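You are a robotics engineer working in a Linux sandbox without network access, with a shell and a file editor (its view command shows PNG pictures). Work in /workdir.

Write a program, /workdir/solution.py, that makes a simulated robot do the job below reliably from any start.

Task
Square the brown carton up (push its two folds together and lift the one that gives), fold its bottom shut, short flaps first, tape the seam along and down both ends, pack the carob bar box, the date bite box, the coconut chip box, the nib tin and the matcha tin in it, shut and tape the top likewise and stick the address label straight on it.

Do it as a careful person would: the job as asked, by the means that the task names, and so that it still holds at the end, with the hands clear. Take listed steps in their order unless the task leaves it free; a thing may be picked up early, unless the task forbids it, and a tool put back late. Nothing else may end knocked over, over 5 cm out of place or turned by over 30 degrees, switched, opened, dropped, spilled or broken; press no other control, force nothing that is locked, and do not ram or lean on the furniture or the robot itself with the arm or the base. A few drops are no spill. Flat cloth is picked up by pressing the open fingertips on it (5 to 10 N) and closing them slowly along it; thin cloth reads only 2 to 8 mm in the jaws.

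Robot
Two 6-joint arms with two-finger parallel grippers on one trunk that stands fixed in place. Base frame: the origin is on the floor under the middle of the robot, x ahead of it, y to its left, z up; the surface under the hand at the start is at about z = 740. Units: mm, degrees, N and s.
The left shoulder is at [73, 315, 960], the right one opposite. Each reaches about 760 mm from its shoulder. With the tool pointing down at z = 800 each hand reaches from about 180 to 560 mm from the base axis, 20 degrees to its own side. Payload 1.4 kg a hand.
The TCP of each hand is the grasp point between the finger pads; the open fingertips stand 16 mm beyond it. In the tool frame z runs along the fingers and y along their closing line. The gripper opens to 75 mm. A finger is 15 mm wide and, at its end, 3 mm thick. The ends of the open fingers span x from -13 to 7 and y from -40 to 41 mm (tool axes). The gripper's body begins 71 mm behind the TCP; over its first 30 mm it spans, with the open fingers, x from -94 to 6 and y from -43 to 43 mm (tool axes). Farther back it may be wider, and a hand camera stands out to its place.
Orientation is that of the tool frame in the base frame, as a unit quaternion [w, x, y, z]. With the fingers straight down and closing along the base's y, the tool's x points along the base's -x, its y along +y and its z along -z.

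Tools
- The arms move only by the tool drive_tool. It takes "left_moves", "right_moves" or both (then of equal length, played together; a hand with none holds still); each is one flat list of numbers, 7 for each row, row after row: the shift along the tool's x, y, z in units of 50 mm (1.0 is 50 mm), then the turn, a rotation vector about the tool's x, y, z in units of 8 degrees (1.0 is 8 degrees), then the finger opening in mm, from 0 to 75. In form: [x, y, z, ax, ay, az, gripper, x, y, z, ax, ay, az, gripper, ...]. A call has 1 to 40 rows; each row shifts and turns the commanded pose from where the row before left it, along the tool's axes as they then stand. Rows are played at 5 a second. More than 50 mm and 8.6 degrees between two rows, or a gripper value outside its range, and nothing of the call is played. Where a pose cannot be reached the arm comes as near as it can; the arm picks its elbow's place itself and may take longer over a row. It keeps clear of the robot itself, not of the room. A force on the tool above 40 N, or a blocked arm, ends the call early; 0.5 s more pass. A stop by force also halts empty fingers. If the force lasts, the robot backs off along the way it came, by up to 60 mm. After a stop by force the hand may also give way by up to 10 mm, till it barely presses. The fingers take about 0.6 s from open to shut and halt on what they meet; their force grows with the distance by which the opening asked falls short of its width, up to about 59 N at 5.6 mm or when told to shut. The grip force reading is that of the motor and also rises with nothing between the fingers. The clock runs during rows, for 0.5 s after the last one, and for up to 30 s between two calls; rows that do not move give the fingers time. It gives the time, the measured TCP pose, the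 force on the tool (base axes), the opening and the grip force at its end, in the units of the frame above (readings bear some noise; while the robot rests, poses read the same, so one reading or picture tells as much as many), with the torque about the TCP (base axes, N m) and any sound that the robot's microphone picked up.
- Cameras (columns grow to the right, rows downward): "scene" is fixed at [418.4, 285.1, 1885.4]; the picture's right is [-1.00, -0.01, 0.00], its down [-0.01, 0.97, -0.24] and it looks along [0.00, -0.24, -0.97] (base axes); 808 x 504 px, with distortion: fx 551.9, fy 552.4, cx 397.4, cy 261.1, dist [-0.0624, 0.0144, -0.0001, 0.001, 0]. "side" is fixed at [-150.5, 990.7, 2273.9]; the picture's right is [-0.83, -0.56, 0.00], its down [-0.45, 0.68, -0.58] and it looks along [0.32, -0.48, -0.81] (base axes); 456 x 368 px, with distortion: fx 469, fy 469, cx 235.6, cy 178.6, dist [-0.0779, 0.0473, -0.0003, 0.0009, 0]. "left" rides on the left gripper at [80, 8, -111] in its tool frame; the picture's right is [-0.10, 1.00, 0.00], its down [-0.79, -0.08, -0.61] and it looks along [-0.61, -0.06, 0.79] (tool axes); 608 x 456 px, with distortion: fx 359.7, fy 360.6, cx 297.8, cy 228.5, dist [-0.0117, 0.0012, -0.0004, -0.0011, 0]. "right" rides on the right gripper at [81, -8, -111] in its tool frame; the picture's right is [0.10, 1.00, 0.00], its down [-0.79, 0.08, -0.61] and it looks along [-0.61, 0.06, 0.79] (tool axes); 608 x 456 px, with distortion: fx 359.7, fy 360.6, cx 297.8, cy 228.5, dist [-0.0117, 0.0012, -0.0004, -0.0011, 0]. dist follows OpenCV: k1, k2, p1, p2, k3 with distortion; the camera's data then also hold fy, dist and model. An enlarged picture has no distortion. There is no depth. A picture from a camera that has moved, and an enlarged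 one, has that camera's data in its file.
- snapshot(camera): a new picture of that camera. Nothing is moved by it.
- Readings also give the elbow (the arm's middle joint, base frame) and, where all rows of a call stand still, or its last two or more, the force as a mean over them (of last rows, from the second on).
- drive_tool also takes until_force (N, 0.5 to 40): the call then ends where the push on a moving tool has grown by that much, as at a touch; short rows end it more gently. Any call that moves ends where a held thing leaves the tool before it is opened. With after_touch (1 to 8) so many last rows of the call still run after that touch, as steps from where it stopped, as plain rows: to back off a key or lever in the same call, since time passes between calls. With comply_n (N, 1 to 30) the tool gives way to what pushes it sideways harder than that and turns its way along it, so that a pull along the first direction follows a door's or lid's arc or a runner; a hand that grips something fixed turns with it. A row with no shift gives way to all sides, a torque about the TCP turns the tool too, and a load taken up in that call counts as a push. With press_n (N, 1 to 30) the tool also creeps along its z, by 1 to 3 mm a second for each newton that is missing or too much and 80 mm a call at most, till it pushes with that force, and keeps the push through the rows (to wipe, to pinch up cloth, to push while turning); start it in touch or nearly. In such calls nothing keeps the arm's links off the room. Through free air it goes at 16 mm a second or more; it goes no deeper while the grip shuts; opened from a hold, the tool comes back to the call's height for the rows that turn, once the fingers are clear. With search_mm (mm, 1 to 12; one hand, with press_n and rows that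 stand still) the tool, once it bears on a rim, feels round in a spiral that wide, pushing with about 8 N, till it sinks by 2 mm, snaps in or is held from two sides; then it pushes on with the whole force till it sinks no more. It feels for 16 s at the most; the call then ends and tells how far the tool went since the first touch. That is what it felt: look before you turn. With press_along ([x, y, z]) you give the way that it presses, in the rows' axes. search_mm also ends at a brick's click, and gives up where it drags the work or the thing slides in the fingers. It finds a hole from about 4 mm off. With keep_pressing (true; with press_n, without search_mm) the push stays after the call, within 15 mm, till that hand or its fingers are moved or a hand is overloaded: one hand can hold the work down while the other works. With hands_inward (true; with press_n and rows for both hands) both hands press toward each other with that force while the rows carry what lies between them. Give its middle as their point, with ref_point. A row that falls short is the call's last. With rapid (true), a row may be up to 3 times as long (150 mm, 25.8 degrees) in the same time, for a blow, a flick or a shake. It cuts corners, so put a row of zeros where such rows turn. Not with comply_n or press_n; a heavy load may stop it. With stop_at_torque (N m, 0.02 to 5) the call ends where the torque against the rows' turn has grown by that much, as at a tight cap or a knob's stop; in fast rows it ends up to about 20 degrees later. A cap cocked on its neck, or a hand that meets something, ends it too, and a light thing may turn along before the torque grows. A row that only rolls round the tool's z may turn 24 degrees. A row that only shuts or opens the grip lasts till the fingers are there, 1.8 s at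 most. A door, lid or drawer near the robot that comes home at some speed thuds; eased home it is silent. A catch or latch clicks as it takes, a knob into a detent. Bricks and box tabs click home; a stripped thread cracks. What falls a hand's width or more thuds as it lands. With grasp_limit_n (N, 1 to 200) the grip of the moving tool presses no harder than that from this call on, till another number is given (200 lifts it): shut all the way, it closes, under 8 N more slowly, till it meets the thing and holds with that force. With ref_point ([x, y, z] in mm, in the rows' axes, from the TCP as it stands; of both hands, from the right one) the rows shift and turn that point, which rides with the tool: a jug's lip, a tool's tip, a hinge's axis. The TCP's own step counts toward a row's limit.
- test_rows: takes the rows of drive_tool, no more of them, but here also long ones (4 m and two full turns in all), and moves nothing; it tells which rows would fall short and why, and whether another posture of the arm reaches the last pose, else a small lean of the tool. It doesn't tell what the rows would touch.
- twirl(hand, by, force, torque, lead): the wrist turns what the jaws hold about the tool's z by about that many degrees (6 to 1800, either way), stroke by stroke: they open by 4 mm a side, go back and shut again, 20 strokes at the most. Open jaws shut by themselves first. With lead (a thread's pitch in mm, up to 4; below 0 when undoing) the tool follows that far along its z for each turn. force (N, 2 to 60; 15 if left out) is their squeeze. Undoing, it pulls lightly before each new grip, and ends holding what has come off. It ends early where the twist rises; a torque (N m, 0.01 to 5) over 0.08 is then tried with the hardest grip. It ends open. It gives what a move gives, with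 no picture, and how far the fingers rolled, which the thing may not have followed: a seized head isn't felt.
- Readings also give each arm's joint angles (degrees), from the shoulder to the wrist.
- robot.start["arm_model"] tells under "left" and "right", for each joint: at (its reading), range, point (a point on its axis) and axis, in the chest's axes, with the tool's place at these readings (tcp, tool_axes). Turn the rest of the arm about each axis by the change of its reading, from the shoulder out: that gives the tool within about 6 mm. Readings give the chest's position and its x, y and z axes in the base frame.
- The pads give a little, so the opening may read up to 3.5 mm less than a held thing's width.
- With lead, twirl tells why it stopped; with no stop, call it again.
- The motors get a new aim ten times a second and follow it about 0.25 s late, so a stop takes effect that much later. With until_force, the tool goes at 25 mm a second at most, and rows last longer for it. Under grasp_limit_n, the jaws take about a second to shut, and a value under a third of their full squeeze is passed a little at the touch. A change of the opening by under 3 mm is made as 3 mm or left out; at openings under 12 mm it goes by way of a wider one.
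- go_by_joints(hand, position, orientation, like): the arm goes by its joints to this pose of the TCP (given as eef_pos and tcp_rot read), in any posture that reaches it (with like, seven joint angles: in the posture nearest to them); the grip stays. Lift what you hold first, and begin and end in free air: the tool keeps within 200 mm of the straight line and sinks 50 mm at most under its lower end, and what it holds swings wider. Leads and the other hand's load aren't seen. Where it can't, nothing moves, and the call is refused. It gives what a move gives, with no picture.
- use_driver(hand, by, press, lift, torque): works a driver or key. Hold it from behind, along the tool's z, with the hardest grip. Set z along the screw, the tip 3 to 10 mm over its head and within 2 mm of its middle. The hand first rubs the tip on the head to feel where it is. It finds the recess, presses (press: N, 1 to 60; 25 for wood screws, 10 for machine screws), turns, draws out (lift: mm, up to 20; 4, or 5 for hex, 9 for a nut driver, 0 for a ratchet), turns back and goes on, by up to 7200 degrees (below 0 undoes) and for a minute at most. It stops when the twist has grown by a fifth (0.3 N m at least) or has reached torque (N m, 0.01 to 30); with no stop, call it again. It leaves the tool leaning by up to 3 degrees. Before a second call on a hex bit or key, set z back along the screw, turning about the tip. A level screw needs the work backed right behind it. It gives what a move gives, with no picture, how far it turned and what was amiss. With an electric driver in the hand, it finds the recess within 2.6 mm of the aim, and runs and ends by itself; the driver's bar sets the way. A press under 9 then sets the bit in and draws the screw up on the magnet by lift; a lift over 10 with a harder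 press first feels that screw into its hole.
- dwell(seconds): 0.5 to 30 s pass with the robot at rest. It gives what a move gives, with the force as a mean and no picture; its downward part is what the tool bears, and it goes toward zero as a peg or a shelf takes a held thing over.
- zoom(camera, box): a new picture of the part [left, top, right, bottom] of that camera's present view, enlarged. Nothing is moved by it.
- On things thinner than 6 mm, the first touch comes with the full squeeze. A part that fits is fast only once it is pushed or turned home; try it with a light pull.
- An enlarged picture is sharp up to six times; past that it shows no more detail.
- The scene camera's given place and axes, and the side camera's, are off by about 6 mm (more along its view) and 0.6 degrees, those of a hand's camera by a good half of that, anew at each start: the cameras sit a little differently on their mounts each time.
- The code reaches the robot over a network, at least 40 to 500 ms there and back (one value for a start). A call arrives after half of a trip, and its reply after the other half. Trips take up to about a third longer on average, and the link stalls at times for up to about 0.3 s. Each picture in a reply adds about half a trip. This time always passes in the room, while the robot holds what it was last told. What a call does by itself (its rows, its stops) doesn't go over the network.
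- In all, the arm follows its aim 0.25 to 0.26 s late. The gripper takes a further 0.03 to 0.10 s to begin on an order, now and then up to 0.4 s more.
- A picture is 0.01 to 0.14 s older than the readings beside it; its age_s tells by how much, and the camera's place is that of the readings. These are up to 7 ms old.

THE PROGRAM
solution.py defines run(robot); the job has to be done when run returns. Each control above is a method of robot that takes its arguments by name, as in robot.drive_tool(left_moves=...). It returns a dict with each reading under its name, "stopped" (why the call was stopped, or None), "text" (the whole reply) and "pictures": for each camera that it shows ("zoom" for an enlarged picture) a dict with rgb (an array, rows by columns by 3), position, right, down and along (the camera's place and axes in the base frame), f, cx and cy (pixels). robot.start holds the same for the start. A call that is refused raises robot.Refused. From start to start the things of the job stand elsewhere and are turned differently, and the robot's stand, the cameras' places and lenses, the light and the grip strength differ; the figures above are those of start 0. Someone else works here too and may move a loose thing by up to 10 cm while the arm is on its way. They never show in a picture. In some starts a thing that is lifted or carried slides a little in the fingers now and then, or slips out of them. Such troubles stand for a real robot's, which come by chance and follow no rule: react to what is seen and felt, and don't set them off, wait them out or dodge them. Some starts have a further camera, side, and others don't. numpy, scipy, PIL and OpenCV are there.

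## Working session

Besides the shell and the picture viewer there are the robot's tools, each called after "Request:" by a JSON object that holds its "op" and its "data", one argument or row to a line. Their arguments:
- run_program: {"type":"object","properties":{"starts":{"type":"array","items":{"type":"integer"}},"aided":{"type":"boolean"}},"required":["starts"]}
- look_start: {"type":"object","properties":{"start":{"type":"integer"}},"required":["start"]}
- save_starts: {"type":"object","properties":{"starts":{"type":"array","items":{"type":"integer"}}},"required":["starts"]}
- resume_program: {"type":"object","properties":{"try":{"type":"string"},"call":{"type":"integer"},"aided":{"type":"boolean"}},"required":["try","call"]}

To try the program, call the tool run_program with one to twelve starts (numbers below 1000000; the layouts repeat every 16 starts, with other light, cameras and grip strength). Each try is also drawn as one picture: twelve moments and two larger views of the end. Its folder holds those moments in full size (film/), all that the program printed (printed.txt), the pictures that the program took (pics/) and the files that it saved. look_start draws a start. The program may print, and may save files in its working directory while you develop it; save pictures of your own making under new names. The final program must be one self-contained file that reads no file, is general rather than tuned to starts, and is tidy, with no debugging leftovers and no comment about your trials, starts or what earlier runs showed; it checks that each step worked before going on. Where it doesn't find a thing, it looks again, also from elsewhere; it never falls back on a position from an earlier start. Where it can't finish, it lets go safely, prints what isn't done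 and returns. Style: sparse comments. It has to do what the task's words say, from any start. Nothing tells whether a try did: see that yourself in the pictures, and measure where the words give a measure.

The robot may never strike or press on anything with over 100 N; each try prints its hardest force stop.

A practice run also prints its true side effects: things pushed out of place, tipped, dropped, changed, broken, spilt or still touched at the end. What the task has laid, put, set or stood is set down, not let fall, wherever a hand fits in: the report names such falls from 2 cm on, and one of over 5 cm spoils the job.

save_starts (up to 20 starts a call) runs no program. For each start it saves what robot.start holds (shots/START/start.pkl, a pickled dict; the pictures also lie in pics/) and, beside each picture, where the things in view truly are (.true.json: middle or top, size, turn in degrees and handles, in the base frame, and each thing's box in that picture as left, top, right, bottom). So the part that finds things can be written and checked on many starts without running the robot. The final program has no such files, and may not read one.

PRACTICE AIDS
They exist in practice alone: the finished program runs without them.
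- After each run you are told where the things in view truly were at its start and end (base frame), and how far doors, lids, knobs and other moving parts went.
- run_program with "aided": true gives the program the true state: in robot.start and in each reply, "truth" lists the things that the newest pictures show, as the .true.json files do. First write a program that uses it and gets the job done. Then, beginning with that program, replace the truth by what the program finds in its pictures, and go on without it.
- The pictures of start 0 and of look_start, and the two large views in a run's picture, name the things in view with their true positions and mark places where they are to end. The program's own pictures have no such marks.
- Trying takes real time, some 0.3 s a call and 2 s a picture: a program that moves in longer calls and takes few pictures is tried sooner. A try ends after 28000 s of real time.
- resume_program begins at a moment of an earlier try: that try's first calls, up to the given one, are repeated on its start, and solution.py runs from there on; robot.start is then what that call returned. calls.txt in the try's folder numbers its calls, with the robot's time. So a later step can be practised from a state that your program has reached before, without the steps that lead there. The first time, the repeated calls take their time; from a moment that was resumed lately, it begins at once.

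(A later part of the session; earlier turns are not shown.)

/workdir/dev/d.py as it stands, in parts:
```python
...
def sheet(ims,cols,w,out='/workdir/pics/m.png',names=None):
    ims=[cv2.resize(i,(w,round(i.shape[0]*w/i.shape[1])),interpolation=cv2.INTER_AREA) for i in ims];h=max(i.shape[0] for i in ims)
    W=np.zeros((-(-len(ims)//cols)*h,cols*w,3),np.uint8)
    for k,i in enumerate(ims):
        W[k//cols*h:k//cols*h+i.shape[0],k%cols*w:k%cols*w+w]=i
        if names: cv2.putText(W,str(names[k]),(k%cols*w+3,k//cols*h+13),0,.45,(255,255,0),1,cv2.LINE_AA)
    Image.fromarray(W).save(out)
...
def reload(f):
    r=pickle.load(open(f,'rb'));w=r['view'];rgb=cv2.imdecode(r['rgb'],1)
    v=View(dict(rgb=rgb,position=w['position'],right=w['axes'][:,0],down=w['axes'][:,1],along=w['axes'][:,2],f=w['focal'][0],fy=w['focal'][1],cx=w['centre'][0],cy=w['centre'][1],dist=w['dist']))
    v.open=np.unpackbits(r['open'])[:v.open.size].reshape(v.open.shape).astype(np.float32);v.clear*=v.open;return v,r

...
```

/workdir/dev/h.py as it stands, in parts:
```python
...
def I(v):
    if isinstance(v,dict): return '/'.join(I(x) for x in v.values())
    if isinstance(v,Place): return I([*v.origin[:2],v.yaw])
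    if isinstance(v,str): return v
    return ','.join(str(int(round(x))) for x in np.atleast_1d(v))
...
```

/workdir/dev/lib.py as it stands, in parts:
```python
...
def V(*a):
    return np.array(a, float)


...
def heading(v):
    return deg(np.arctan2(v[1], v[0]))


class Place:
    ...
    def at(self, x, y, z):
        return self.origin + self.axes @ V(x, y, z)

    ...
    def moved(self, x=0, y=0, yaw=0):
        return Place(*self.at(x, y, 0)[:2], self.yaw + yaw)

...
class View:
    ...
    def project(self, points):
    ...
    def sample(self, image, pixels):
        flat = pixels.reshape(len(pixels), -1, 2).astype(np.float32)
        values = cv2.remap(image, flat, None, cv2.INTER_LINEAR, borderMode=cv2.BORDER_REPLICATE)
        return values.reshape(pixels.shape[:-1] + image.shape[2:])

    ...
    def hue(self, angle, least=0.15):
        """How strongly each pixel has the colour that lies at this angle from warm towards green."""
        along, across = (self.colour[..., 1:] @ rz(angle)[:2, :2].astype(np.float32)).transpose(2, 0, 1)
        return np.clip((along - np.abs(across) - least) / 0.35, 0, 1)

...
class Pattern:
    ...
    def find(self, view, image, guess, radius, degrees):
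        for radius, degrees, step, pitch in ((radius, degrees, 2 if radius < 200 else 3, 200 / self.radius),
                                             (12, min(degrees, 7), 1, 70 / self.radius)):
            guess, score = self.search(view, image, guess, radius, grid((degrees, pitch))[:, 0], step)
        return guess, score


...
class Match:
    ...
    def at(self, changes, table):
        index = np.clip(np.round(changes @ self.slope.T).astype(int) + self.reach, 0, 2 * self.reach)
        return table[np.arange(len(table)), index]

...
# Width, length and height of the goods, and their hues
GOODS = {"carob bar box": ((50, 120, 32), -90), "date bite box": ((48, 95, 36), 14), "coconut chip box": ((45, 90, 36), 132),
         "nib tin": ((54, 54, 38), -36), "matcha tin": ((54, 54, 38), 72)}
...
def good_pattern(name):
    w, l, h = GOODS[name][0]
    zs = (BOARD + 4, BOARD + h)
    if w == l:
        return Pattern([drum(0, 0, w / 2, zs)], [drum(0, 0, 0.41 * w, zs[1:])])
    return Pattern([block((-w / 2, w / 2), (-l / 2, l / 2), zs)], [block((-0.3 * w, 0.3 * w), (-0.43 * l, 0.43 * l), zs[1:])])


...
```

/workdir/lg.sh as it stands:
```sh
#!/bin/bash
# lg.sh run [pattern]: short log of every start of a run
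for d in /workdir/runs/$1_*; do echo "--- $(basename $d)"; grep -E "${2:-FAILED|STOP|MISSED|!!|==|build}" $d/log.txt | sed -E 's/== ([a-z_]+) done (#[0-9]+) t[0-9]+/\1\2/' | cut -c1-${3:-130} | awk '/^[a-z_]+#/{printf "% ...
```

```bash
cd /workdir && ./lg.sh 141 '' 1 >/dev/null 2>&1; sed -n '1,200p' runs/141_start11/log.txt | grep -v "saw .*\(box\|tin\)" | sed -n '5,26p' | cut -c1-120; cd dev; cat > k5.py <<'E'
from d import *
w=[]
for f in glob.glob('/workdir/runs/1[234]*/saw*_box.pkl')[::3]:
    v,r=reload(f)
    if r['what'].startswith('date'):
        p=r['found'];uv=v.project(p.at(0,0,44)+V(0,0,0)+p.axes@V(20,0,0)[:,None].T[0]);w.append((v.wood,r['score'],f[14:26],r['cam']))
w.sort();print([(round(float(a),2),round(float(b),2),c,d) for a,b,c,d in w[:3]+w[-12:]],len(w))
ims=[reload(f)[0] for f in('/workdir/runs/141_start11/saw_0147_board.pkl','/workdir/runs/141_start14/saw_0150_board.pkl','/workdir/runs/141_start11/saw_0159_box.pkl')]
print([v.wood for v in ims])
sheet([(v.rgb*(0.6+0.4*v.open[...,None])).astype(np.uint8) for v in ims],3,500)
E
python k5.py
```

```text
#40 build right 10 1,0,2,-8,-2,-3,-18,-12,7,0,-1,0,6,-1,-4,0,0,0
#42 saw flat carton scene 267,-243,-66 0.78 err 0,0,1
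#43 corner 144 123
#44 saw grey board scene 434,-41,-44 0.84 err 434,465,0
#44 plan 434,-41,-44 358,31,-44 362,27,-44 543,-145,740 -1,1,0 -76,72,0
#49 shove -4,-1,-2 552,-149,740 4,0,0
#50 shove -10,2,-2 543,-137,741 12,-2,-3
#51 shove -8,1,-3 526,-122,742 10,-2,-2
#52 shove -5,2,-4 508,-108,742 12,-1,-2
#53 shove 3,-3,-5 484,-89,743 10,-1,-2
#54 shove 2,-1,-5 469,-76,743 9,-1,-2
#58 saw grey board scene 367,27,-47 0.75 err -7,-3,1
#58 plan 367,27,-47 362,33,-43 362,27,-44 525,-30,740 -1,1,0 -2,15,0
#59 saw grey board scene 367,27,-47 0.76 err -7,-3,1
#59 plan 367,27,-47 396,102,-26 415,147,-12 359,-103,740 1,1,0 76,72,0
#64 shove 7,6,-1 346,-114,739 -5,-6,3
#65 shove 12,10,-2 356,-104,740 -9,-9,3
#66 shove -4,-5,-3 389,-74,741 -6,-6,2
#67 shove 10,8,-2 390,-73,740 -11,-10,4
#68 shove -30,-26,-16 447,-23,754 -6,-5,2
#72 saw grey board scene 380,78,-26 0.67 err -6,-5,-1
#72 plan 380,78,-26 412,152,-12 415,147,-12 367,-21,740 0,1,0 55,71,0
[(0.39, 0.68, '126_start9/s', 'scene'), (0.44, 0.51, '123_start8/s', 'scene'), (0.44, 0.63, '132_start39/', 'scene'), (0.56, 0.84, '128_start15/', 'scene'), (0.56, 0.83, '141_start14/', 'scene'), (0.57, 0.61, '132_start47/', 'scene'), (0.57, 0.83, '126_start12/', 'scene'), (0.59, 0.77, '123_start7/s', 'scene'), (0.6, 0.48, '141_start11/', 'side'), (0.62, 0.55, '136_start11/', 'scene'), (0.62, 0.55, '141_start11/', 'scene'), (0.63, 0.27, '141_start11/', 'scene'), (0.65, 0.66, '132_start33/', 'scene'), (0.66, 0.75, '132_start34/', 'scene'), (0.66, 0.72, '132_start34/', 'scene')] 27
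[np.float32(0.6197654), np.float32(0.5615823), np.float32(0.62837744)]
```

View /workdir/pics/m.png

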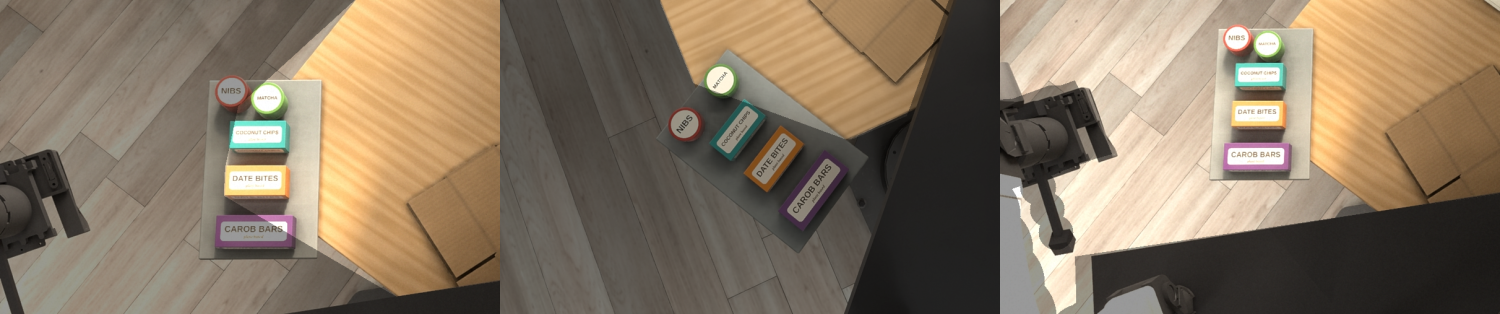

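```bash
cd /workdir/dev && cat > k5.py <<'E'
from d import *
import lib
rows=[]
for f in glob.glob('/workdir/runs/1[234]*/saw*_box.pkl'):
    if '141_' not in f and hash(f)%2: continue
    v,r=reload(f)
    if r['what'].startswith('date') and (r['score']>.45 or '141_start11' in f and r['cam'] in('scene','side')):
        p=r['found'];P=V(*[p.at(s*19.5,y,44) for s in(1,-1) for y in range(-35,36,7)]);c=np.median(v.sample(v.colour,v.project(P)[:,None])[:,0],0);rgb=np.median(v.sample(v.rgb,v.project(P)[:,None])[:,0],0)
        sc=[]
        for ang,k in((14,.8),(20,.8),(26,.8),(20,.65),(26,.65)):
            q,s=good_pattern('date bite box').find(v,v.hue(ang,k*v.wood),p.moved(10,-8,5),70,90);sc.append('%.2f%s'%(s,' ' if np.linalg.norm(q.origin-p.origin)<4 else '!'))
        rows.append((r['score'],f[14:26],r['cam'],'%.2f %.2f %3.0f'%(v.wood,c[1],heading(c[1:])),I(rgb),' '.join(sc)))
rows.sort();seen=set()
for x in rows:
    if x[1:3] not in seen: seen.add(x[1:3]);print('%.2f'%x[0],*x[1:])
E
python k5.py | head -40
```

```text
0.27 141_start11/ scene 0.63 0.68  28 252,216,126 0.28  0.38  0.45  0.55  0.59 
0.48 141_start11/ side 0.60 0.19  46 255,254,210 0.49  0.48  0.41  0.51  0.49 
0.53 126_start3/s scene 0.54 0.87  29 254,207,103 0.53  0.65  0.66  0.72  0.70 
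0.55 136_start11/ scene 0.62 0.96  23 255,194,94 0.55  0.60  0.58  0.67  0.63 
0.55 132_start39/ side 0.48 0.47  16 250,212,154 0.55  0.54  0.43! 0.58  0.52 
0.59 132_start39/ scene 0.44 0.77  21 255,199,115 0.59  0.61  0.58  0.63  0.61 
0.60 132_start47/ scene 0.57 1.27  11 199,118,52 0.59  0.57  0.52  0.59  0.55 
0.62 123_start10/ scene 0.47 1.18  11 201,124,58 0.61  0.59  0.56  0.61  0.58 
0.62 132_start37/ scene 0.52 1.23  10 198,118,54 0.61  0.58  0.55  0.60  0.57 
0.66 132_start33/ scene 0.65 1.23  14 255,158,70 0.66  0.63  0.60  0.66  0.63 
0.67 132_start42/ scene 0.47 1.21  13 208,129,58 0.67  0.66  0.64  0.67  0.65 
0.67 132_start32/ scene 0.46 1.27  15 207,128,54 0.66  0.65  0.64  0.66  0.65 
0.67 126_start9/s scene 0.39 1.14  15 235,152,71 0.68  0.64  0.60  0.67  0.63 
0.69 126_start1/s scene 0.41 0.90  20 237,179,94 0.69  0.68  0.67  0.70  0.69 
0.70 132_start38/ scene 0.45 0.89  16 254,183,100 0.70  0.67  0.62  0.70  0.66 
0.72 126_start2/s scene 0.56 1.31  16 242,150,61 0.71  0.69  0.67  0.71  0.69 
0.72 132_start34/ scene 0.66 0.93  14 255,180,97 0.72  0.59  0.37  0.73  0.56 
0.74 132_start40/ scene 0.48 1.11  13 243,157,76 0.74  0.69  0.66  0.73  0.68 
0.74 141_start14/ scene 0.55 1.46  18 230,138,49 0.73  0.71  0.69  0.72  0.70 
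0.75 123_start7/s scene 0.58 1.01  20 254,182,88 0.75  0.73  0.65  0.78  0.73 
0.78 123_start5/s scene 0.50 1.19  11 200,122,57 0.78  0.73  0.66  0.77  0.71 
0.78 132_start45/ scene 0.56 1.31  16 190,117,47 0.79  0.75  0.71  0.78  0.74 
0.80 128_start13/ scene 0.49 1.11  14 246,159,76 0.79  0.71  0.60  0.77  0.67 
0.81 123_start4/s scene 0.57 1.25  13 252,154,68 0.81  0.75  0.66  0.80  0.72 
0.82 123_start8/s scene 0.53 1.12  19 254,174,79 0.82  0.78  0.71  0.81  0.76 
0.83 126_start12/ scene 0.57 1.23  12 228,139,63 0.83  0.73  0.59  0.81  0.69 
0.84 126_start0/s scene 0.53 1.33  15 219,130,53 0.83  0.79  0.74  0.82  0.77 
0.84 128_start15/ scene 0.56 1.31  20 255,166,64 0.84  0.80  0.68  0.84  0.77 
```

```bash
cd /workdir; wc src/*.py; cat src/a_geometry.py src/b_arms.py
```

```text
   176    944   5971 src/a_geometry.py
   197   1185   9712 src/b_arms.py
   235   1684  12805 src/c1_view.py
   507   3730  27793 src/c2_eyes.py
   979   5525  47966 src/d_steps.py
  2094  13068 104247 total
"""Squares up the brown carton, tapes its bottom, packs it, tapes its top and labels it."""
import re
from contextlib import suppress
from itertools import product

import cv2
import numpy as np
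from scipy import ndimage
from scipy.optimize import least_squares
from scipy.spatial.transform import Rotation

rad, deg = np.radians, np.degrees
TABLE = 740.0
UP = np.array([0.0, 0.0, 1.0])
DOWN = np.diag([-1.0, 1.0, -1.0])
SIDE = {"left": 1, "right": -1}
LOW = np.array([-148, -88, 17, -88, 2, -118.0])
HIGH = np.array([173, 118, 175, 88, 178, 118.0])
STIFFNESS = np.array([78, 80, 80, 28, 11, 10.0])  # N m per radian


class Trouble(Exception):
    """A step did not have its effect."""


def V(*a):
    return np.array(a, float)


def unit(v):
    return np.asarray(v, float) / np.linalg.norm(v)


def rx(a):
    c, s = np.cos(rad(a)), np.sin(rad(a))
    return np.array([[1, 0, 0], [0, c, -s], [0, s, c]])


def ry(a):
    c, s = np.cos(rad(a)), np.sin(rad(a))
    return np.array([[c, 0, s], [0, 1, 0], [-s, 0, c]])


def rz(a):
    c, s = np.cos(rad(a)), np.sin(rad(a))
    return np.array([[c, -s, 0], [s, c, 0], [0, 0, 1]])


def rotvec(R):
    return deg(Rotation.from_matrix(R).as_rotvec())


def from_rotvec(v):
    return Rotation.from_rotvec(rad(v)).as_matrix()


def wrap(a, period=360.0):
    return (a + period / 2) % period - period / 2


def heading(v):
    return deg(np.arctan2(v[1], v[0]))


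class Place:
    """A level frame on the table. A carton's seam runs along its y."""

    def __init__(self, x, y, yaw):
        self.origin, self.yaw, self.axes = V(x, y, TABLE), float(yaw), rz(yaw)

    def numbers(self):
        return V(*self.origin[:2], self.yaw)

    def at(self, x, y, z):
        return self.origin + self.axes @ V(x, y, z)

    def local(self, p):
        return (p - self.origin) @ self.axes

    def tip(self, x, y, z, attitude, grip=None):
        """Waypoint that puts the fingertips at a point of this frame."""
        R = self.axes @ attitude
        return self.at(x, y, z) - 16 * R[:, 2], R, grip

    def moved(self, x=0, y=0, yaw=0):
        return Place(*self.at(x, y, 0)[:2], self.yaw + yaw)

    def towards(self, other, k):
        return Place(*(self.origin + k * (other.origin - self.origin))[:2], self.yaw + k * (other.yaw - self.yaw))

    def near(self, other, mm, degrees):
        return np.linalg.norm(self.origin - other.origin) < mm and abs(self.yaw - other.yaw) < degrees


def shoulder(hand):
    return V(60, 300 * SIDE[hand], 960)


def ik(hand, p, R):
    """Joint angles for a TCP pose and their least margin to a limit, in degrees."""
    s = SIDE[hand]
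    w = p - R @ V(44, 0, 166.3) - shoulder(hand)
    yaw = heading(w)
    N = rz(-yaw) @ R @ DOWN
    lean = deg(np.arcsin(np.clip(-N[1, 2], -1, 1)))
    pitch = deg(np.arctan2(N[0, 2], N[2, 2]))
    roll = deg(np.arctan2(N[1, 0], N[1, 1]))
    r = np.hypot(w[0], w[1]) - 20 + 74 * np.sin(rad(pitch))
    h = w[2] + 74 * np.cos(rad(pitch))
    span = np.hypot(r, h)
    d = np.clip(span, 20, 516.2)
    q2 = deg(np.arctan2(r, h) - np.arccos((d * d + 264 ** 2 - 252.24 ** 2) / (2 * 264 * d)))
    q3 = deg(np.arccos((d * d - 264 ** 2 - 252.24 ** 2) / (2 * 264 * 252.24))) + 13.76
    q = V(-s * yaw, q2, q3, wrap(pitch + 180 - q2 - q3), 90 + s * lean, s * roll)
    return q, min(np.min(q - LOW), np.min(HIGH - q), (512 - span) / 1.5)


def links(hand, q):
    """Shoulder, elbow, wrist pitch, wrist centre, TCP and tool axes for joint angles."""
    s = SIDE[hand]
    Z = rz(-s * q[0])
    a = shoulder(hand) + Z @ V(20, 0, 0)
    b = a + Z @ ry(q[1]) @ V(0, 0, 264)
    c = b + Z @ ry(q[1] + q[2] - 90) @ V(245, 0, 60)
    P = Z @ ry(q[1] + q[2] + q[3] - 180)
    w = c + P @ V(0, 0, -74)
    R = P @ rx(s * (q[4] - 90)) @ rz(s * q[5]) @ DOWN
    return a, b, c, w, w + R @ V(44, 0, 166.3), R


def jacobian(hand, q):
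    """TCP shift (m) and turn for one radian of each joint."""
    p, R = links(hand, q)[4:]
    J = np.zeros((6, 6))
    for i in range(6):
        p1, R1 = links(hand, q + 0.01 * np.eye(6)[i])[4:]
        D = R1 @ R.T
        J[:, i] = np.r_[(p1 - p) / 1000, D[2, 1], D[0, 2], D[1, 0]] / rad(0.01)
    return J


def sag(hand, q):
    """Degrees by which the links give under their own weight, unseen by the readings."""
    a, b, c, w, p, R = links(hand, q)
    pitch, centre = rz(-SIDE[hand] * q[0])[:, 1], p + R @ V(-25, 0, -110)
    lean = SIDE[hand] * np.cross(pitch, (c - w) / 74)
    terms = ((pitch, centre - a + 1.5 * ((b + c) / 2 - a)), (pitch, centre - b + 0.75 * (c - b)), (pitch, centre - c), (lean, centre - w))
    torque = [0.0098 * (axis[1] * lever[0] - axis[0] * lever[1]) for axis, lever in terms]
    return V(0, *torque, 0) * V(0, 0.08, 0.05, 0.6, 1.3, 0)


class Build:
    """How an arm departs from its readings: joint zeros, the base's shift and turn, the camera's shift and turn."""
    SPREAD = np.repeat([3, 3, 15, 2, 2.5, 0.3], 3)

    def __init__(self, hand, numbers=np.zeros(18)):
        self.hand, self.numbers, self.pivot = hand, numbers, shoulder(hand)
        self.zeros, self.shift, self.turn = numbers[:6], numbers[6:9], from_rotvec(numbers[9:12])
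        self.camera_shift, self.camera_turn = numbers[12:15], from_rotvec(numbers[15:])

    def links(self, q):
        *points, R = links(self.hand, q + self.zeros + sag(self.hand, q))
        return *(self.pivot + self.shift + (points - self.pivot) @ self.turn.T), self.turn @ R

    def joints(self, p, R):
        q = ik(self.hand, self.pivot + (p - self.shift - self.pivot) @ self.turn, self.turn.T @ R)[0] - self.zeros
        return q - sag(self.hand, q)

    def camera(self, q, position, axes):
        """True place of the hand's camera from the place that is given."""
        (p0, R0), (p, R) = links(self.hand, q)[4:], self.links(q)[4:]
        return p + R @ ((position - p0) @ R0 + self.camera_shift), R @ R0.T @ axes @ self.camera_turn


def margin(hand, waypoints):
    return min(ik(hand, *w[:2])[1] for w in waypoints)


STAY = (None, None, None)
FREE = {"left": V(0, 0, 0), "right": V(0, 0, 0)}


def leaned(hand, p, R):
    """A pose that would stretch the arm is leaned outward about the fingertips."""
    tip, axis = p + 16 * R[:, 2], rz(heading(p - shoulder(hand)))[:, 1]
    for angle in range(21):
        S = from_rotvec(-angle * axis) @ R
        if ik(hand, tip - 16 * S[:, 2], S)[0][2] > 33:
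            return tip - 16 * S[:, 2], S
    return p, R


def both(*pairs):
    """Turns a series of waypoints for each hand into a path for each hand."""
    return {hand: [pair[hand] for pair in pairs] for hand in pairs[0]}


class Arms:
    """Drives the arms along waypoints (position, axes, opening), making up for their soft, sticky joints."""

    def __init__(self, robot):
        self.robot, self.now = robot, robot.start
        self.build = {h: Build(h) for h in SIDE}
        self.aim, self.sent = {h: self.pose(h) for h in SIDE}, {h: self.reading(h) for h in SIDE}
        self.grip = {h: float(np.clip(self.width(h), 0, 75)) for h in SIDE}
        self.sense, self.wrench, self.offset = ({h: np.zeros(6) for h in SIDE} for _ in range(3))
        self.sounds, self.rest = [], {h: (V(290, 350 * s, 1010), ry(-20) @ DOWN) for h, s in SIDE.items()}

    def call(self, control, **arguments):
        try:
            reply = getattr(self.robot, control)(**arguments)
        except self.robot.Refused as refusal:
            raise Trouble(f"{control} was refused: {refusal}")
        if "left_eef_pos" in reply:
            self.now = reply
        for line in re.findall(r"heard: (.*)", reply["text"]):
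            self.sounds += re.findall(r"[a-z]+", line)
        return reply

    def reading(self, hand):
        w, x, y, z = self.now[hand + "_tcp_rot"]
        return V(*self.now[hand + "_eef_pos"]), Rotation.from_quat([x, y, z, w]).as_matrix()

    def joints(self, hand):
        return ik(hand, *self.reading(hand))[0]

    def pose(self, hand):
        return self.build[hand].links(self.joints(hand))[4:]

    def tip(self, hand):
        p, R = self.pose(hand)
        return p + 16 * R[:, 2]

    def width(self, hand):
        return self.now[hand + "_gripper_width"]

    def dwell(self, seconds):
        self.call("dwell", seconds=seconds)

    def by_joints(self, hand, p, R):
        """Also makes sure that the robot's commanded pose is the one that later rows count from."""
        asked = links(hand, np.clip(self.build[hand].joints(p, R), LOW + 3, HIGH - 3))[4:]
        x, y, z, w = Rotation.from_matrix(asked[1]).as_quat().tolist()
        reply = self.call("go_by_joints", hand=hand, position=asked[0].tolist(), orientation=[w, x, y, z])
        for state in (self.sense, self.wrench, self.offset):
            state[hand] = np.zeros(6)
        self.aim[hand], self.sent[hand] = (self.pose(hand), self.reading(hand)) if reply["stopped"] else ((p, R), asked)
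        if reply["stopped"]:
            raise Trouble(reply["stopped"])

    def regain(self, hands):
        """Makes the commanded poses known again after a stop; hands that are too close together back off first."""
        for backed in (False, True):
            try:
                for h in hands:
                    self.by_joints(h, *self.pose(h))
                return
            except Trouble:
                if backed:
                    raise
                self.call("drive_tool", **{h + "_moves": [0, 0, -0.4, 0, 0, 0, self.grip[h]] * 5 for h in hands})

    def interpolate(self, paths, speed, spin, by_joints):
        poses, at, grip = [], dict(self.aim), dict(self.grip)
        for i in range(max(map(len, paths.values()))):
            goal, n = {}, 1
            for h, path in paths.items():
                p, R, opening = path[min(i, len(path) - 1)]
                goal[h] = leaned(h, at[h][0] if p is None else p, at[h][1] if R is None else R)
                grip[h] = grip[h] if opening is None else opening
                way = np.linalg.norm(goal[h][0] - at[h][0]) / speed
                n = max(n, int(np.ceil(max(way, np.linalg.norm(rotvec(at[h][1].T @ goal[h][1])) / spin) - 1e-6)))
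            for k in np.arange(1, n + 1) / n:
                step = {}
                for h, (p, R) in goal.items():
                    p0, R0 = at[h]
                    if by_joints:
                        arch = V(0, -min(1, 7 * k, 7 * (1 - k)) * min(6, np.linalg.norm(p - p0) / 40), 0, 0, 0, 0)
                        step[h] = (*links(h, (1 - k) * ik(h, p0, R0)[0] + k * ik(h, p, R)[0] + arch)[4:], grip[h])
                    else:
                        step[h] = (p0 + k * (p - p0), R0 @ from_rotvec(k * rotvec(R0.T @ R)), grip[h])
                poses.append(step)
            at.update(goal)
        return poses

    def command(self, hand, q, sense, wrench):
        """The pose to ask for so that the arm stands at q and pushes with the wrench."""
        reach = np.linalg.norm((links(hand, q)[3] - shoulder(hand))[:2])
        friction = V(0.27, 0.95 + 0.003 * (reach - 330), 0.87, 0.72, 0.6, 0.55)
        give = deg(jacobian(hand, q).T @ wrench / STIFFNESS) if wrench.any() else 0
        return links(hand, np.clip(q + give + friction * sense + self.offset[hand], LOW + 3, HIGH - 3))[4:]

    def move(self, left=None, right=None, speed=30, spin=6, hold=2, push=None, ramp=3, by_joints=False, again=True, **options):
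        """Speed and spin are per row; push gives each hand a force or wrench, reached over ramp rows and kept."""
        paths = {h: path for h, path in (("left", left), ("right", right)) if path}
        push = push or {}
        paths.update({h: [STAY] for h in push if h not in paths})
        poses = self.interpolate(paths, speed, spin, by_joints)
        poses += poses[-1:] * hold
        for h in paths:
            if margin(h, [poses[-1][h]]) < -25:
                raise Trouble(f"the {h} hand cannot reach there")
        before, sent, rows = dict(self.wrench), dict(self.sent), []
        self.wrench.update({h: np.r_[w, np.zeros(6)][:6] for h, w in push.items()})
        joints, wanted = {h: self.build[h].joints(*self.aim[h]) for h in paths}, {h: self.wrench[h] for h in paths}
        for i, step in enumerate(poses):
            goal, n, k = {}, 1, min(1, (i + 1) / min(ramp, len(poses)))
            for h in paths:
                q = self.build[h].joints(*step[h][:2])
                self.sense[h], joints[h] = np.clip(self.sense[h] + (q - joints[h]) / 0.12, -1, 1), q
                p, R = goal[h] = self.command(h, q, self.sense[h], (1 - k) * before[h] + k * self.wrench[h])
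                n = max(n, int(np.linalg.norm(p - sent[h][0]) / 49) + 1,
                        int(np.linalg.norm(rotvec(sent[h][1].T @ R)) / 8.4) + 1)
            for rest in range(n, 0, -1):
                row = {"step": i}
                for h, (p, R) in goal.items():
                    shift, turn = (p - sent[h][0]) / rest, rotvec(sent[h][1].T @ R) / rest
                    row[h] = np.round(np.r_[sent[h][1].T @ shift / 50, turn / 8, step[h][2]], 7).tolist()
                    sent[h] = (sent[h][0] + shift, sent[h][1] @ from_rotvec(turn))
                rows.append(row)
        for i in range(0, len(rows), 40):
            part = rows[i:i + 40]
            reply = self.call("drive_tool", **{h + "_moves": sum((row[h] for row in part), []) for h in paths}, **options)
            self.grip.update({h: part[-1][h][6] for h in paths})
            stop = reply["stopped"]
            short = [float(x) for pair in re.findall(r"short by ([\d.]+) mm and ([\d.]+)", reply["text"]) for x in pair]
            if stop or short:
                self.regain(paths)
                if stop or max(short) > 22:
                    raise Trouble(stop or "a pose was out of reach")
                if again:
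                    rest = both(*poses[part[-1]["step"]:])
                    self.move(**rest, speed=speed, spin=spin, push=wanted, again=False, **options)
                return
        self.sent = sent
        self.aim.update({h: poses[-1][h][:2] for h in paths})

    def go(self, hand, *waypoints, push=None, **options):
        self.move(**{hand: list(waypoints) or [STAY]}, push=None if push is None else {hand: push}, **options)

    def shift(self, hand, by, **options):
        self.go(hand, (self.aim[hand][0] + by, None, None), **options)

    def fingers(self, hand, opening, hold=3, **options):
        self.go(hand, (None, None, opening), hold=hold, **options)

    def trim(self, hand, held=(), gain=0.7, lever=V(0, 0, 0)):
        """Offsets the joints against the pose error, except in the directions in which the lever's end is held."""
        (p, R), (p0, R0) = self.pose(hand), self.aim[hand]
        error = np.r_[(p0 - p) / 1000, rad(rotvec(R0 @ R.T))]
        for normal in held:
            error[:3] -= normal * (normal @ (error[:3] + np.cross(error[3:], lever / 1000)))
        change = deg(np.linalg.solve(jacobian(hand, ik(hand, p0, R0)[0]), error))
        self.offset[hand] = np.clip(self.offset[hand] + gain * change, -8, 8)

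    def settle(self, *hands, times=1):
        for _ in range(times):
            for h in hands:
                self.trim(h)
            self.move(**{h: [STAY] for h in hands}, hold=1)

    def untrim(self, *hands):
        for h in hands or SIDE:
            self.offset[h] = np.zeros(6)

    def park(self, *hands):
        """Takes hands that are in free air out of the cameras' way."""
        self.untrim(*hands)
        hands = hands or tuple(SIDE)
        self.move(**{h: [(*self.rest[h], None)] for h in hands},
                  speed=40, spin=8, hold=0, by_joints=True, push={h: FREE[h] for h in hands})
        for h in hands:
            self.by_joints(h, *self.aim[h])
```

```bash
cd /workdir; cat src/c1_view.py
```

```text
class View:
    """A picture with its camera."""

    def __init__(self, picture):
        self.rgb = picture["rgb"]
        self.size = V(*self.rgb.shape[1::-1])
        self.position, self.axes = V(*picture["position"]), V(picture["right"], picture["down"], picture["along"]).T
        self.given = self.position, self.axes
        self.focal, self.centre = V(picture["f"], picture.get("fy") or picture["f"]), V(picture["cx"], picture["cy"])
        self.dist = np.zeros(5) if picture.get("dist") is None else V(*picture["dist"])
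        r, g, b = np.log(self.rgb.astype(np.float32) + 6).transpose(2, 0, 1)
        self.colour = np.dstack([(r + g + b) / 3, r - b, 2 * g - r - b])  # brightness, warmth, greenness
        warmth, greenness = cv2.blur(self.colour[..., 1:], (3, 3)).transpose(2, 0, 1)
        brown = (warmth > 0.3) & (np.abs(greenness) < 0.35)
        self.wood = np.median(warmth[brown]) if brown.any() else 0.6
        self.brown = (warmth > 0.5 * self.wood) & (np.abs(greenness - 0.1) < 0.4)
        grey = cv2.morphologyEx((warmth < 0.5 * self.wood).astype(np.uint8), cv2.MORPH_OPEN, np.ones((13, 13)))
        self.clear = 1 - cv2.dilate(grey, np.ones((9, 9))).astype(np.float32)  # away from grey things
        self.near_brown = cv2.dilate(self.brown.astype(np.float32), np.ones((7, 7)))
        self.open = np.ones_like(self.clear)  # not behind the robot

    def project(self, points):
        d = (np.asarray(points, float) - self.position) @ self.axes
        x, y = np.moveaxis(d[..., :2] / np.maximum(d[..., 2:], 1), -1, 0)
        k1, k2, p1, p2, k3 = self.dist
        r = np.minimum(x * x + y * y, 2)
        g = 1 + r * (k1 + r * (k2 + r * k3))
        return self.centre + self.focal * np.stack([x * g + 2 * p1 * x * y + p2 * (r + 2 * x * x),
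                                                    y * g + 2 * p2 * x * y + p1 * (r + 2 * y * y)], -1)

    def rays(self, pixels):
        n = (np.asarray(pixels, float) - self.centre) / self.focal
        n = cv2.undistortPoints(n.reshape(-1, 1, 2), np.eye(3), self.dist).reshape(n.shape)
        return n @ self.axes[:, :2].T + self.axes[:, 2]

    def on_plane(self, pixels, z):
        d = self.rays(pixels)
        return self.position + d * ((z - self.position[2]) / np.minimum(d[..., 2:], -1e-3))

    def scale(self, point):
        """Pixels to a millimetre."""
        return self.focal[0] / np.maximum((point - self.position) @ self.axes[:, 2], 1)

    def inside(self, pixels, border=0):
        return np.all((pixels >= border) & (pixels <= self.size - 1 - border), -1)

    def sample(self, image, pixels):
        flat = pixels.reshape(len(pixels), -1, 2).astype(np.float32)
        values = cv2.remap(image, flat, None, cv2.INTER_LINEAR, borderMode=cv2.BORDER_REPLICATE)
        return values.reshape(pixels.shape[:-1] + image.shape[2:])

    def hide(self, corners):
        outline = np.clip(self.project(corners), -3000, 3000).astype(np.int32)
        cv2.fillConvexPoly(self.open, cv2.convexHull(outline), 0)

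    def cover(self, chain, opening, own=False):
        """Marks what an arm hides; of its own arm a hand's camera sees only the gripper."""
        *points, p, R = chain
        w = opening / 2
        solids = [[(x, s * y, z) for xs, ys, z in (((-9, 8), (w - 1, w + 5), 18), ((-94, 8), (w - 3, w + 30), -68)) for x in xs for y in ys]
                  for s in (1, -1)] + [[(x, y, z) for x in (-94, 10) for y in (-48, 48) for z in (-68, -95)]]
        for solid in solids:
            corners = p + V(*solid) @ R.T
            if own or self.scale(corners).max() < 5:
                self.hide(corners)
        for centre, radius in [] if own else spheres(chain):
            if self.scale(centre) < 5:
                u, v = np.clip(self.project(centre), -3000, 3000)
                cv2.circle(self.open, (int(u), int(v)), int(radius * self.scale(centre)), 0, -1)
        self.clear *= self.open

    def hue(self, angle, least=0.15):
        """How strongly each pixel has the colour that lies at this angle from warm towards green."""
        along, across = (self.colour[..., 1:] @ rz(angle)[:2, :2].astype(np.float32)).transpose(2, 0, 1)
        return np.clip((along - np.abs(across) - least) / 0.35, 0, 1)

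    def plan(self, image, centre, half, step):
        """The image as it lies on the level plane through centre; rows run along y, columns along x."""
        ticks = np.arange(-(half // step), half // step + 1) * step
        pixels = self.project(centre + np.stack([*np.meshgrid(ticks, ticks), np.zeros((len(ticks),) * 2)], -1))
        blur = max(1, round(step * self.scale(centre)))
        return self.sample(cv2.blur(image, (blur | 1, blur | 1)), pixels), self.sample(self.open, pixels) * self.inside(pixels)


def spheres(chain):
    a, b, c, w, p, R = chain
    stations = (a, b, c, w, p + R @ V(-44, 0, -105))
    return [(point, 48) for line in zip(stations, stations[1:]) for point in np.linspace(*line, 8)] + [
        (p + R @ V(x, 0, -115), 22) for x in (20, 50, 80)]


def block(xs, ys, zs):
    return V(*[(x, y, z) for x in xs for y in ys for z in zs])


def drum(x, y, radius, zs):
    return V(*[(x + radius * np.cos(a), y + radius * np.sin(a), z) for a in rad(np.arange(0, 360, 15)) for z in zs])


class Pattern:
    """Convex solids that stand out in an image, less their holes, which do not; both within the outline count."""

    def __init__(self, solids, holes=(), border=6):
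        self.solids, self.holes, self.border = solids, holes, border
        corners = np.vstack(solids)
        self.height, self.radius = corners[:, 2].max(), np.hypot(*corners[:, :2].T).max() + border

    def stencil(self, view, place, step):
        centre, outlines = place.at(0, 0, self.height), []
        for solid in (*self.solids, *self.holes):
            ray = place.origin + solid @ place.axes.T - view.position
            outlines.append((view.position + ray * (centre[2] - view.position[2]) / ray[:, 2:] - centre)[:, :2] / step)
        n = int(min(max(np.abs(o).max() for o in outlines) + self.border / step + 2, 2 * self.radius / step))
        inner = np.zeros((2 * n + 1,) * 2, np.uint8)
        for i, outline in enumerate(outlines):
            hull = cv2.convexHull(np.round((outline + n) * 8).astype(np.int32))
            cv2.fillConvexPoly(inner, hull, 1 if i < len(self.solids) else 2, shift=3)
        near = cv2.distanceTransform((inner == 0).astype(np.uint8), cv2.DIST_L2, 3) <= self.border / step
        return (inner == 1).astype(np.float32), (near & (inner != 1)).astype(np.float32)

    def search(self, view, image, guess, radius, turns, step):
        """Best place within radius of the guess, and its contrast from 0 to 1."""
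        values, known = view.plan(image, guess.at(0, 0, self.height), radius + 1.3 * self.radius, step)
        known = known.astype(np.float32)
        n, k, best = len(known) // 2, int(radius // step), (-9, guess)
        window = (slice(n - k, n + k + 1),) * 2
        for turn in turns:
            means = []
            for zone, unseen in zip(self.stencil(view, guess.moved(yaw=turn), step), (0.45, 0.4)):
                total, seen = (cv2.filter2D(a, -1, zone / zone.sum(), borderType=cv2.BORDER_CONSTANT)[window]
                               for a in (values * known, known))
                means.append((total + 0.3 * unseen * (1 - seen)) / (seen + 0.3 * (1 - seen)))
            score = means[0] - means[1]
            row, column = np.unravel_index(np.argmax(score), score.shape)
            if score[row, column] > best[0]:
                best = score[row, column], Place(*guess.origin[:2] + step * V(column - k, row - k), guess.yaw + turn)
        return best[::-1]

    def find(self, view, image, guess, radius, degrees):
        for radius, degrees, step, pitch in ((radius, degrees, 2 if radius < 200 else 3, 200 / self.radius),
                                             (12, min(degrees, 7), 1, 70 / self.radius)):
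            guess, score = self.search(view, image, guess, radius, grid((degrees, pitch))[:, 0], step)
        return guess, score


def pieces(lines, length=25):
    """Cuts lines (start, end, width) into short pieces. A width above zero means a dark line, else an edge."""
    ends, widths = [], []
    for a, b, width in lines:
        points = np.linspace(a, b, max(1, round(np.linalg.norm(np.subtract(b, a)) / length)) + 1)
        ends += zip(points, points[1:])
        widths += [width] * (len(points) - 1)
    return np.array(ends), V(*widths)


class Match:
    """How strongly a picture shows each piece of a model, at each distance across it. Model maps numbers to pieces.

    Without a list of the pieces that are shown, the model lies flat, and grey things are taken to hide it.
    """

    def __init__(self, view, model, widths, numbers, reach, shown=None):
        ends = model(numbers)
        uv = view.project(ends)
        along = uv[:, 1] - uv[:, 0]
        length = np.linalg.norm(along, axis=1)
        self.normal = along[:, ::-1] * V(1, -1) / np.maximum(length, 1e-6)[:, None]
        self.middle, self.reach = uv.mean(1), reach
        self.slope = np.stack([np.sum((view.project(model(numbers + d)).mean(1) - self.middle) * self.normal, 1) / 0.1
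                               for d in 0.1 * np.eye(len(numbers))], 1)
        self.offsets = np.arange(-reach, reach + 1)
        grid = (uv[:, 0, None, None] + np.linspace(0.06, 0.94, 20)[:, None] * along[:, None, None]
                + self.offsets[:, None, None] * self.normal[:, None, None])
        profile = view.sample(view.colour, grid).mean(2)
        sharp, soft = (ndimage.gaussian_filter1d(profile, sigma, axis=1, order=1) for sigma in (0.8, 2.5))
        strength = np.maximum(np.linalg.norm(sharp * V(1, 2, 2), axis=2) - np.linalg.norm(soft * V(1, 2, 2), axis=2), 0)
        strength /= strength + 0.008
        for i in np.flatnonzero(widths):
            sigma = np.clip(0.45 * widths[i] * view.scale(ends[i, 0]), 1, 6)
            dark = np.maximum(ndimage.gaussian_filter1d(profile[i, :, 0], sigma, order=2, truncate=5) * sigma ** 2, 0)
            strength[i] = (dark / (dark + 0.015) if widths[i] < 5 else 3 * dark ** 2 / (dark ** 2 + 0.15 ** 2))
        mask, shown = (view.clear, True) if shown is None else (view.open, shown)
        self.seen = (view.sample(mask, grid) * view.inside(grid)).min(2) * ((length > 6) & shown)[:, None]
        self.strength = strength * self.seen * view.sample(view.near_brown, grid).mean(2)

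    def at(self, changes, table):
        index = np.clip(np.round(changes @ self.slope.T).astype(int) + self.reach, 0, 2 * self.reach)
        return table[np.arange(len(table)), index]

    def best(self, changes, blur):
        table = ndimage.gaussian_filter1d(ndimage.maximum_filter1d(self.strength, 2 * int(blur) + 1, axis=1), blur, axis=1)
        return changes[np.argmax(self.at(changes, table).sum(-1))]

    def targets(self, change, sigma):
        """For each piece the distance of the nearest edge, and the trust in it."""
        weight = self.strength ** 3 * np.exp(-0.5 * ((self.offsets - (self.slope @ change)[:, None]) / sigma) ** 2)
        total = weight.sum(1)
        return weight @ self.offsets / (total + 1e-9), total / (total + 0.25)

    def refine(self, spread, lead, sigmas):
        """Change of the numbers that fits best; spread is their uncertainty, lead what they have moved already."""
        change = np.zeros(len(spread))
        for sigma in sigmas:
            target, trust = self.targets(change, sigma)
            J = self.slope * trust[:, None] / 4
            change = np.linalg.solve(J.T @ self.slope + np.diag(spread ** -2.0), J.T @ target - lead / spread ** 2)
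        return change

    def score(self):
        near = slice(self.reach - 2, self.reach + 3)
        seen = self.seen[:, self.reach]
        return np.minimum(self.strength[:, near].max(1), 1) @ seen / max(seen.sum(), 12)


def grid(*axes):
    """All changes within the given (limit, step) pairs."""
    steps = [np.arange(-(limit // step), limit // step + 1) * step for limit, step in axes]
    return np.stack(np.meshgrid(*steps), -1).reshape(-1, len(axes))


def flat_lines():
    def height(y):
        return np.interp(y, [-40, 110], [12.6, 7.2])

    lines = [((-47, 110), (47, 110), 0), ((-51, -260), (51, -260), 0), ((-47, -40), (47, -40), 3)]
    for s in (1, -1):
        lines += [((47 * s, 107), (122 * s, 107), 0), ((51 * s, -257), (126 * s, -257), 0), ((51 * s, -40), (122 * s, -40), 6),
                  ((122 * s, -37), (122 * s, 107), 0), ((126 * s, -257), (126 * s, -43), 0),
                  ((47 * s, -37), (47 * s, 107), 3), ((50.7 * s, -257), (50.7 * s, -43), 3)]
    return pieces([(V(*a, height(a[1])), V(*b, height(b[1])), width) for a, b, width in lines])


FLAT_ENDS, FLAT_WIDTHS = flat_lines()
```

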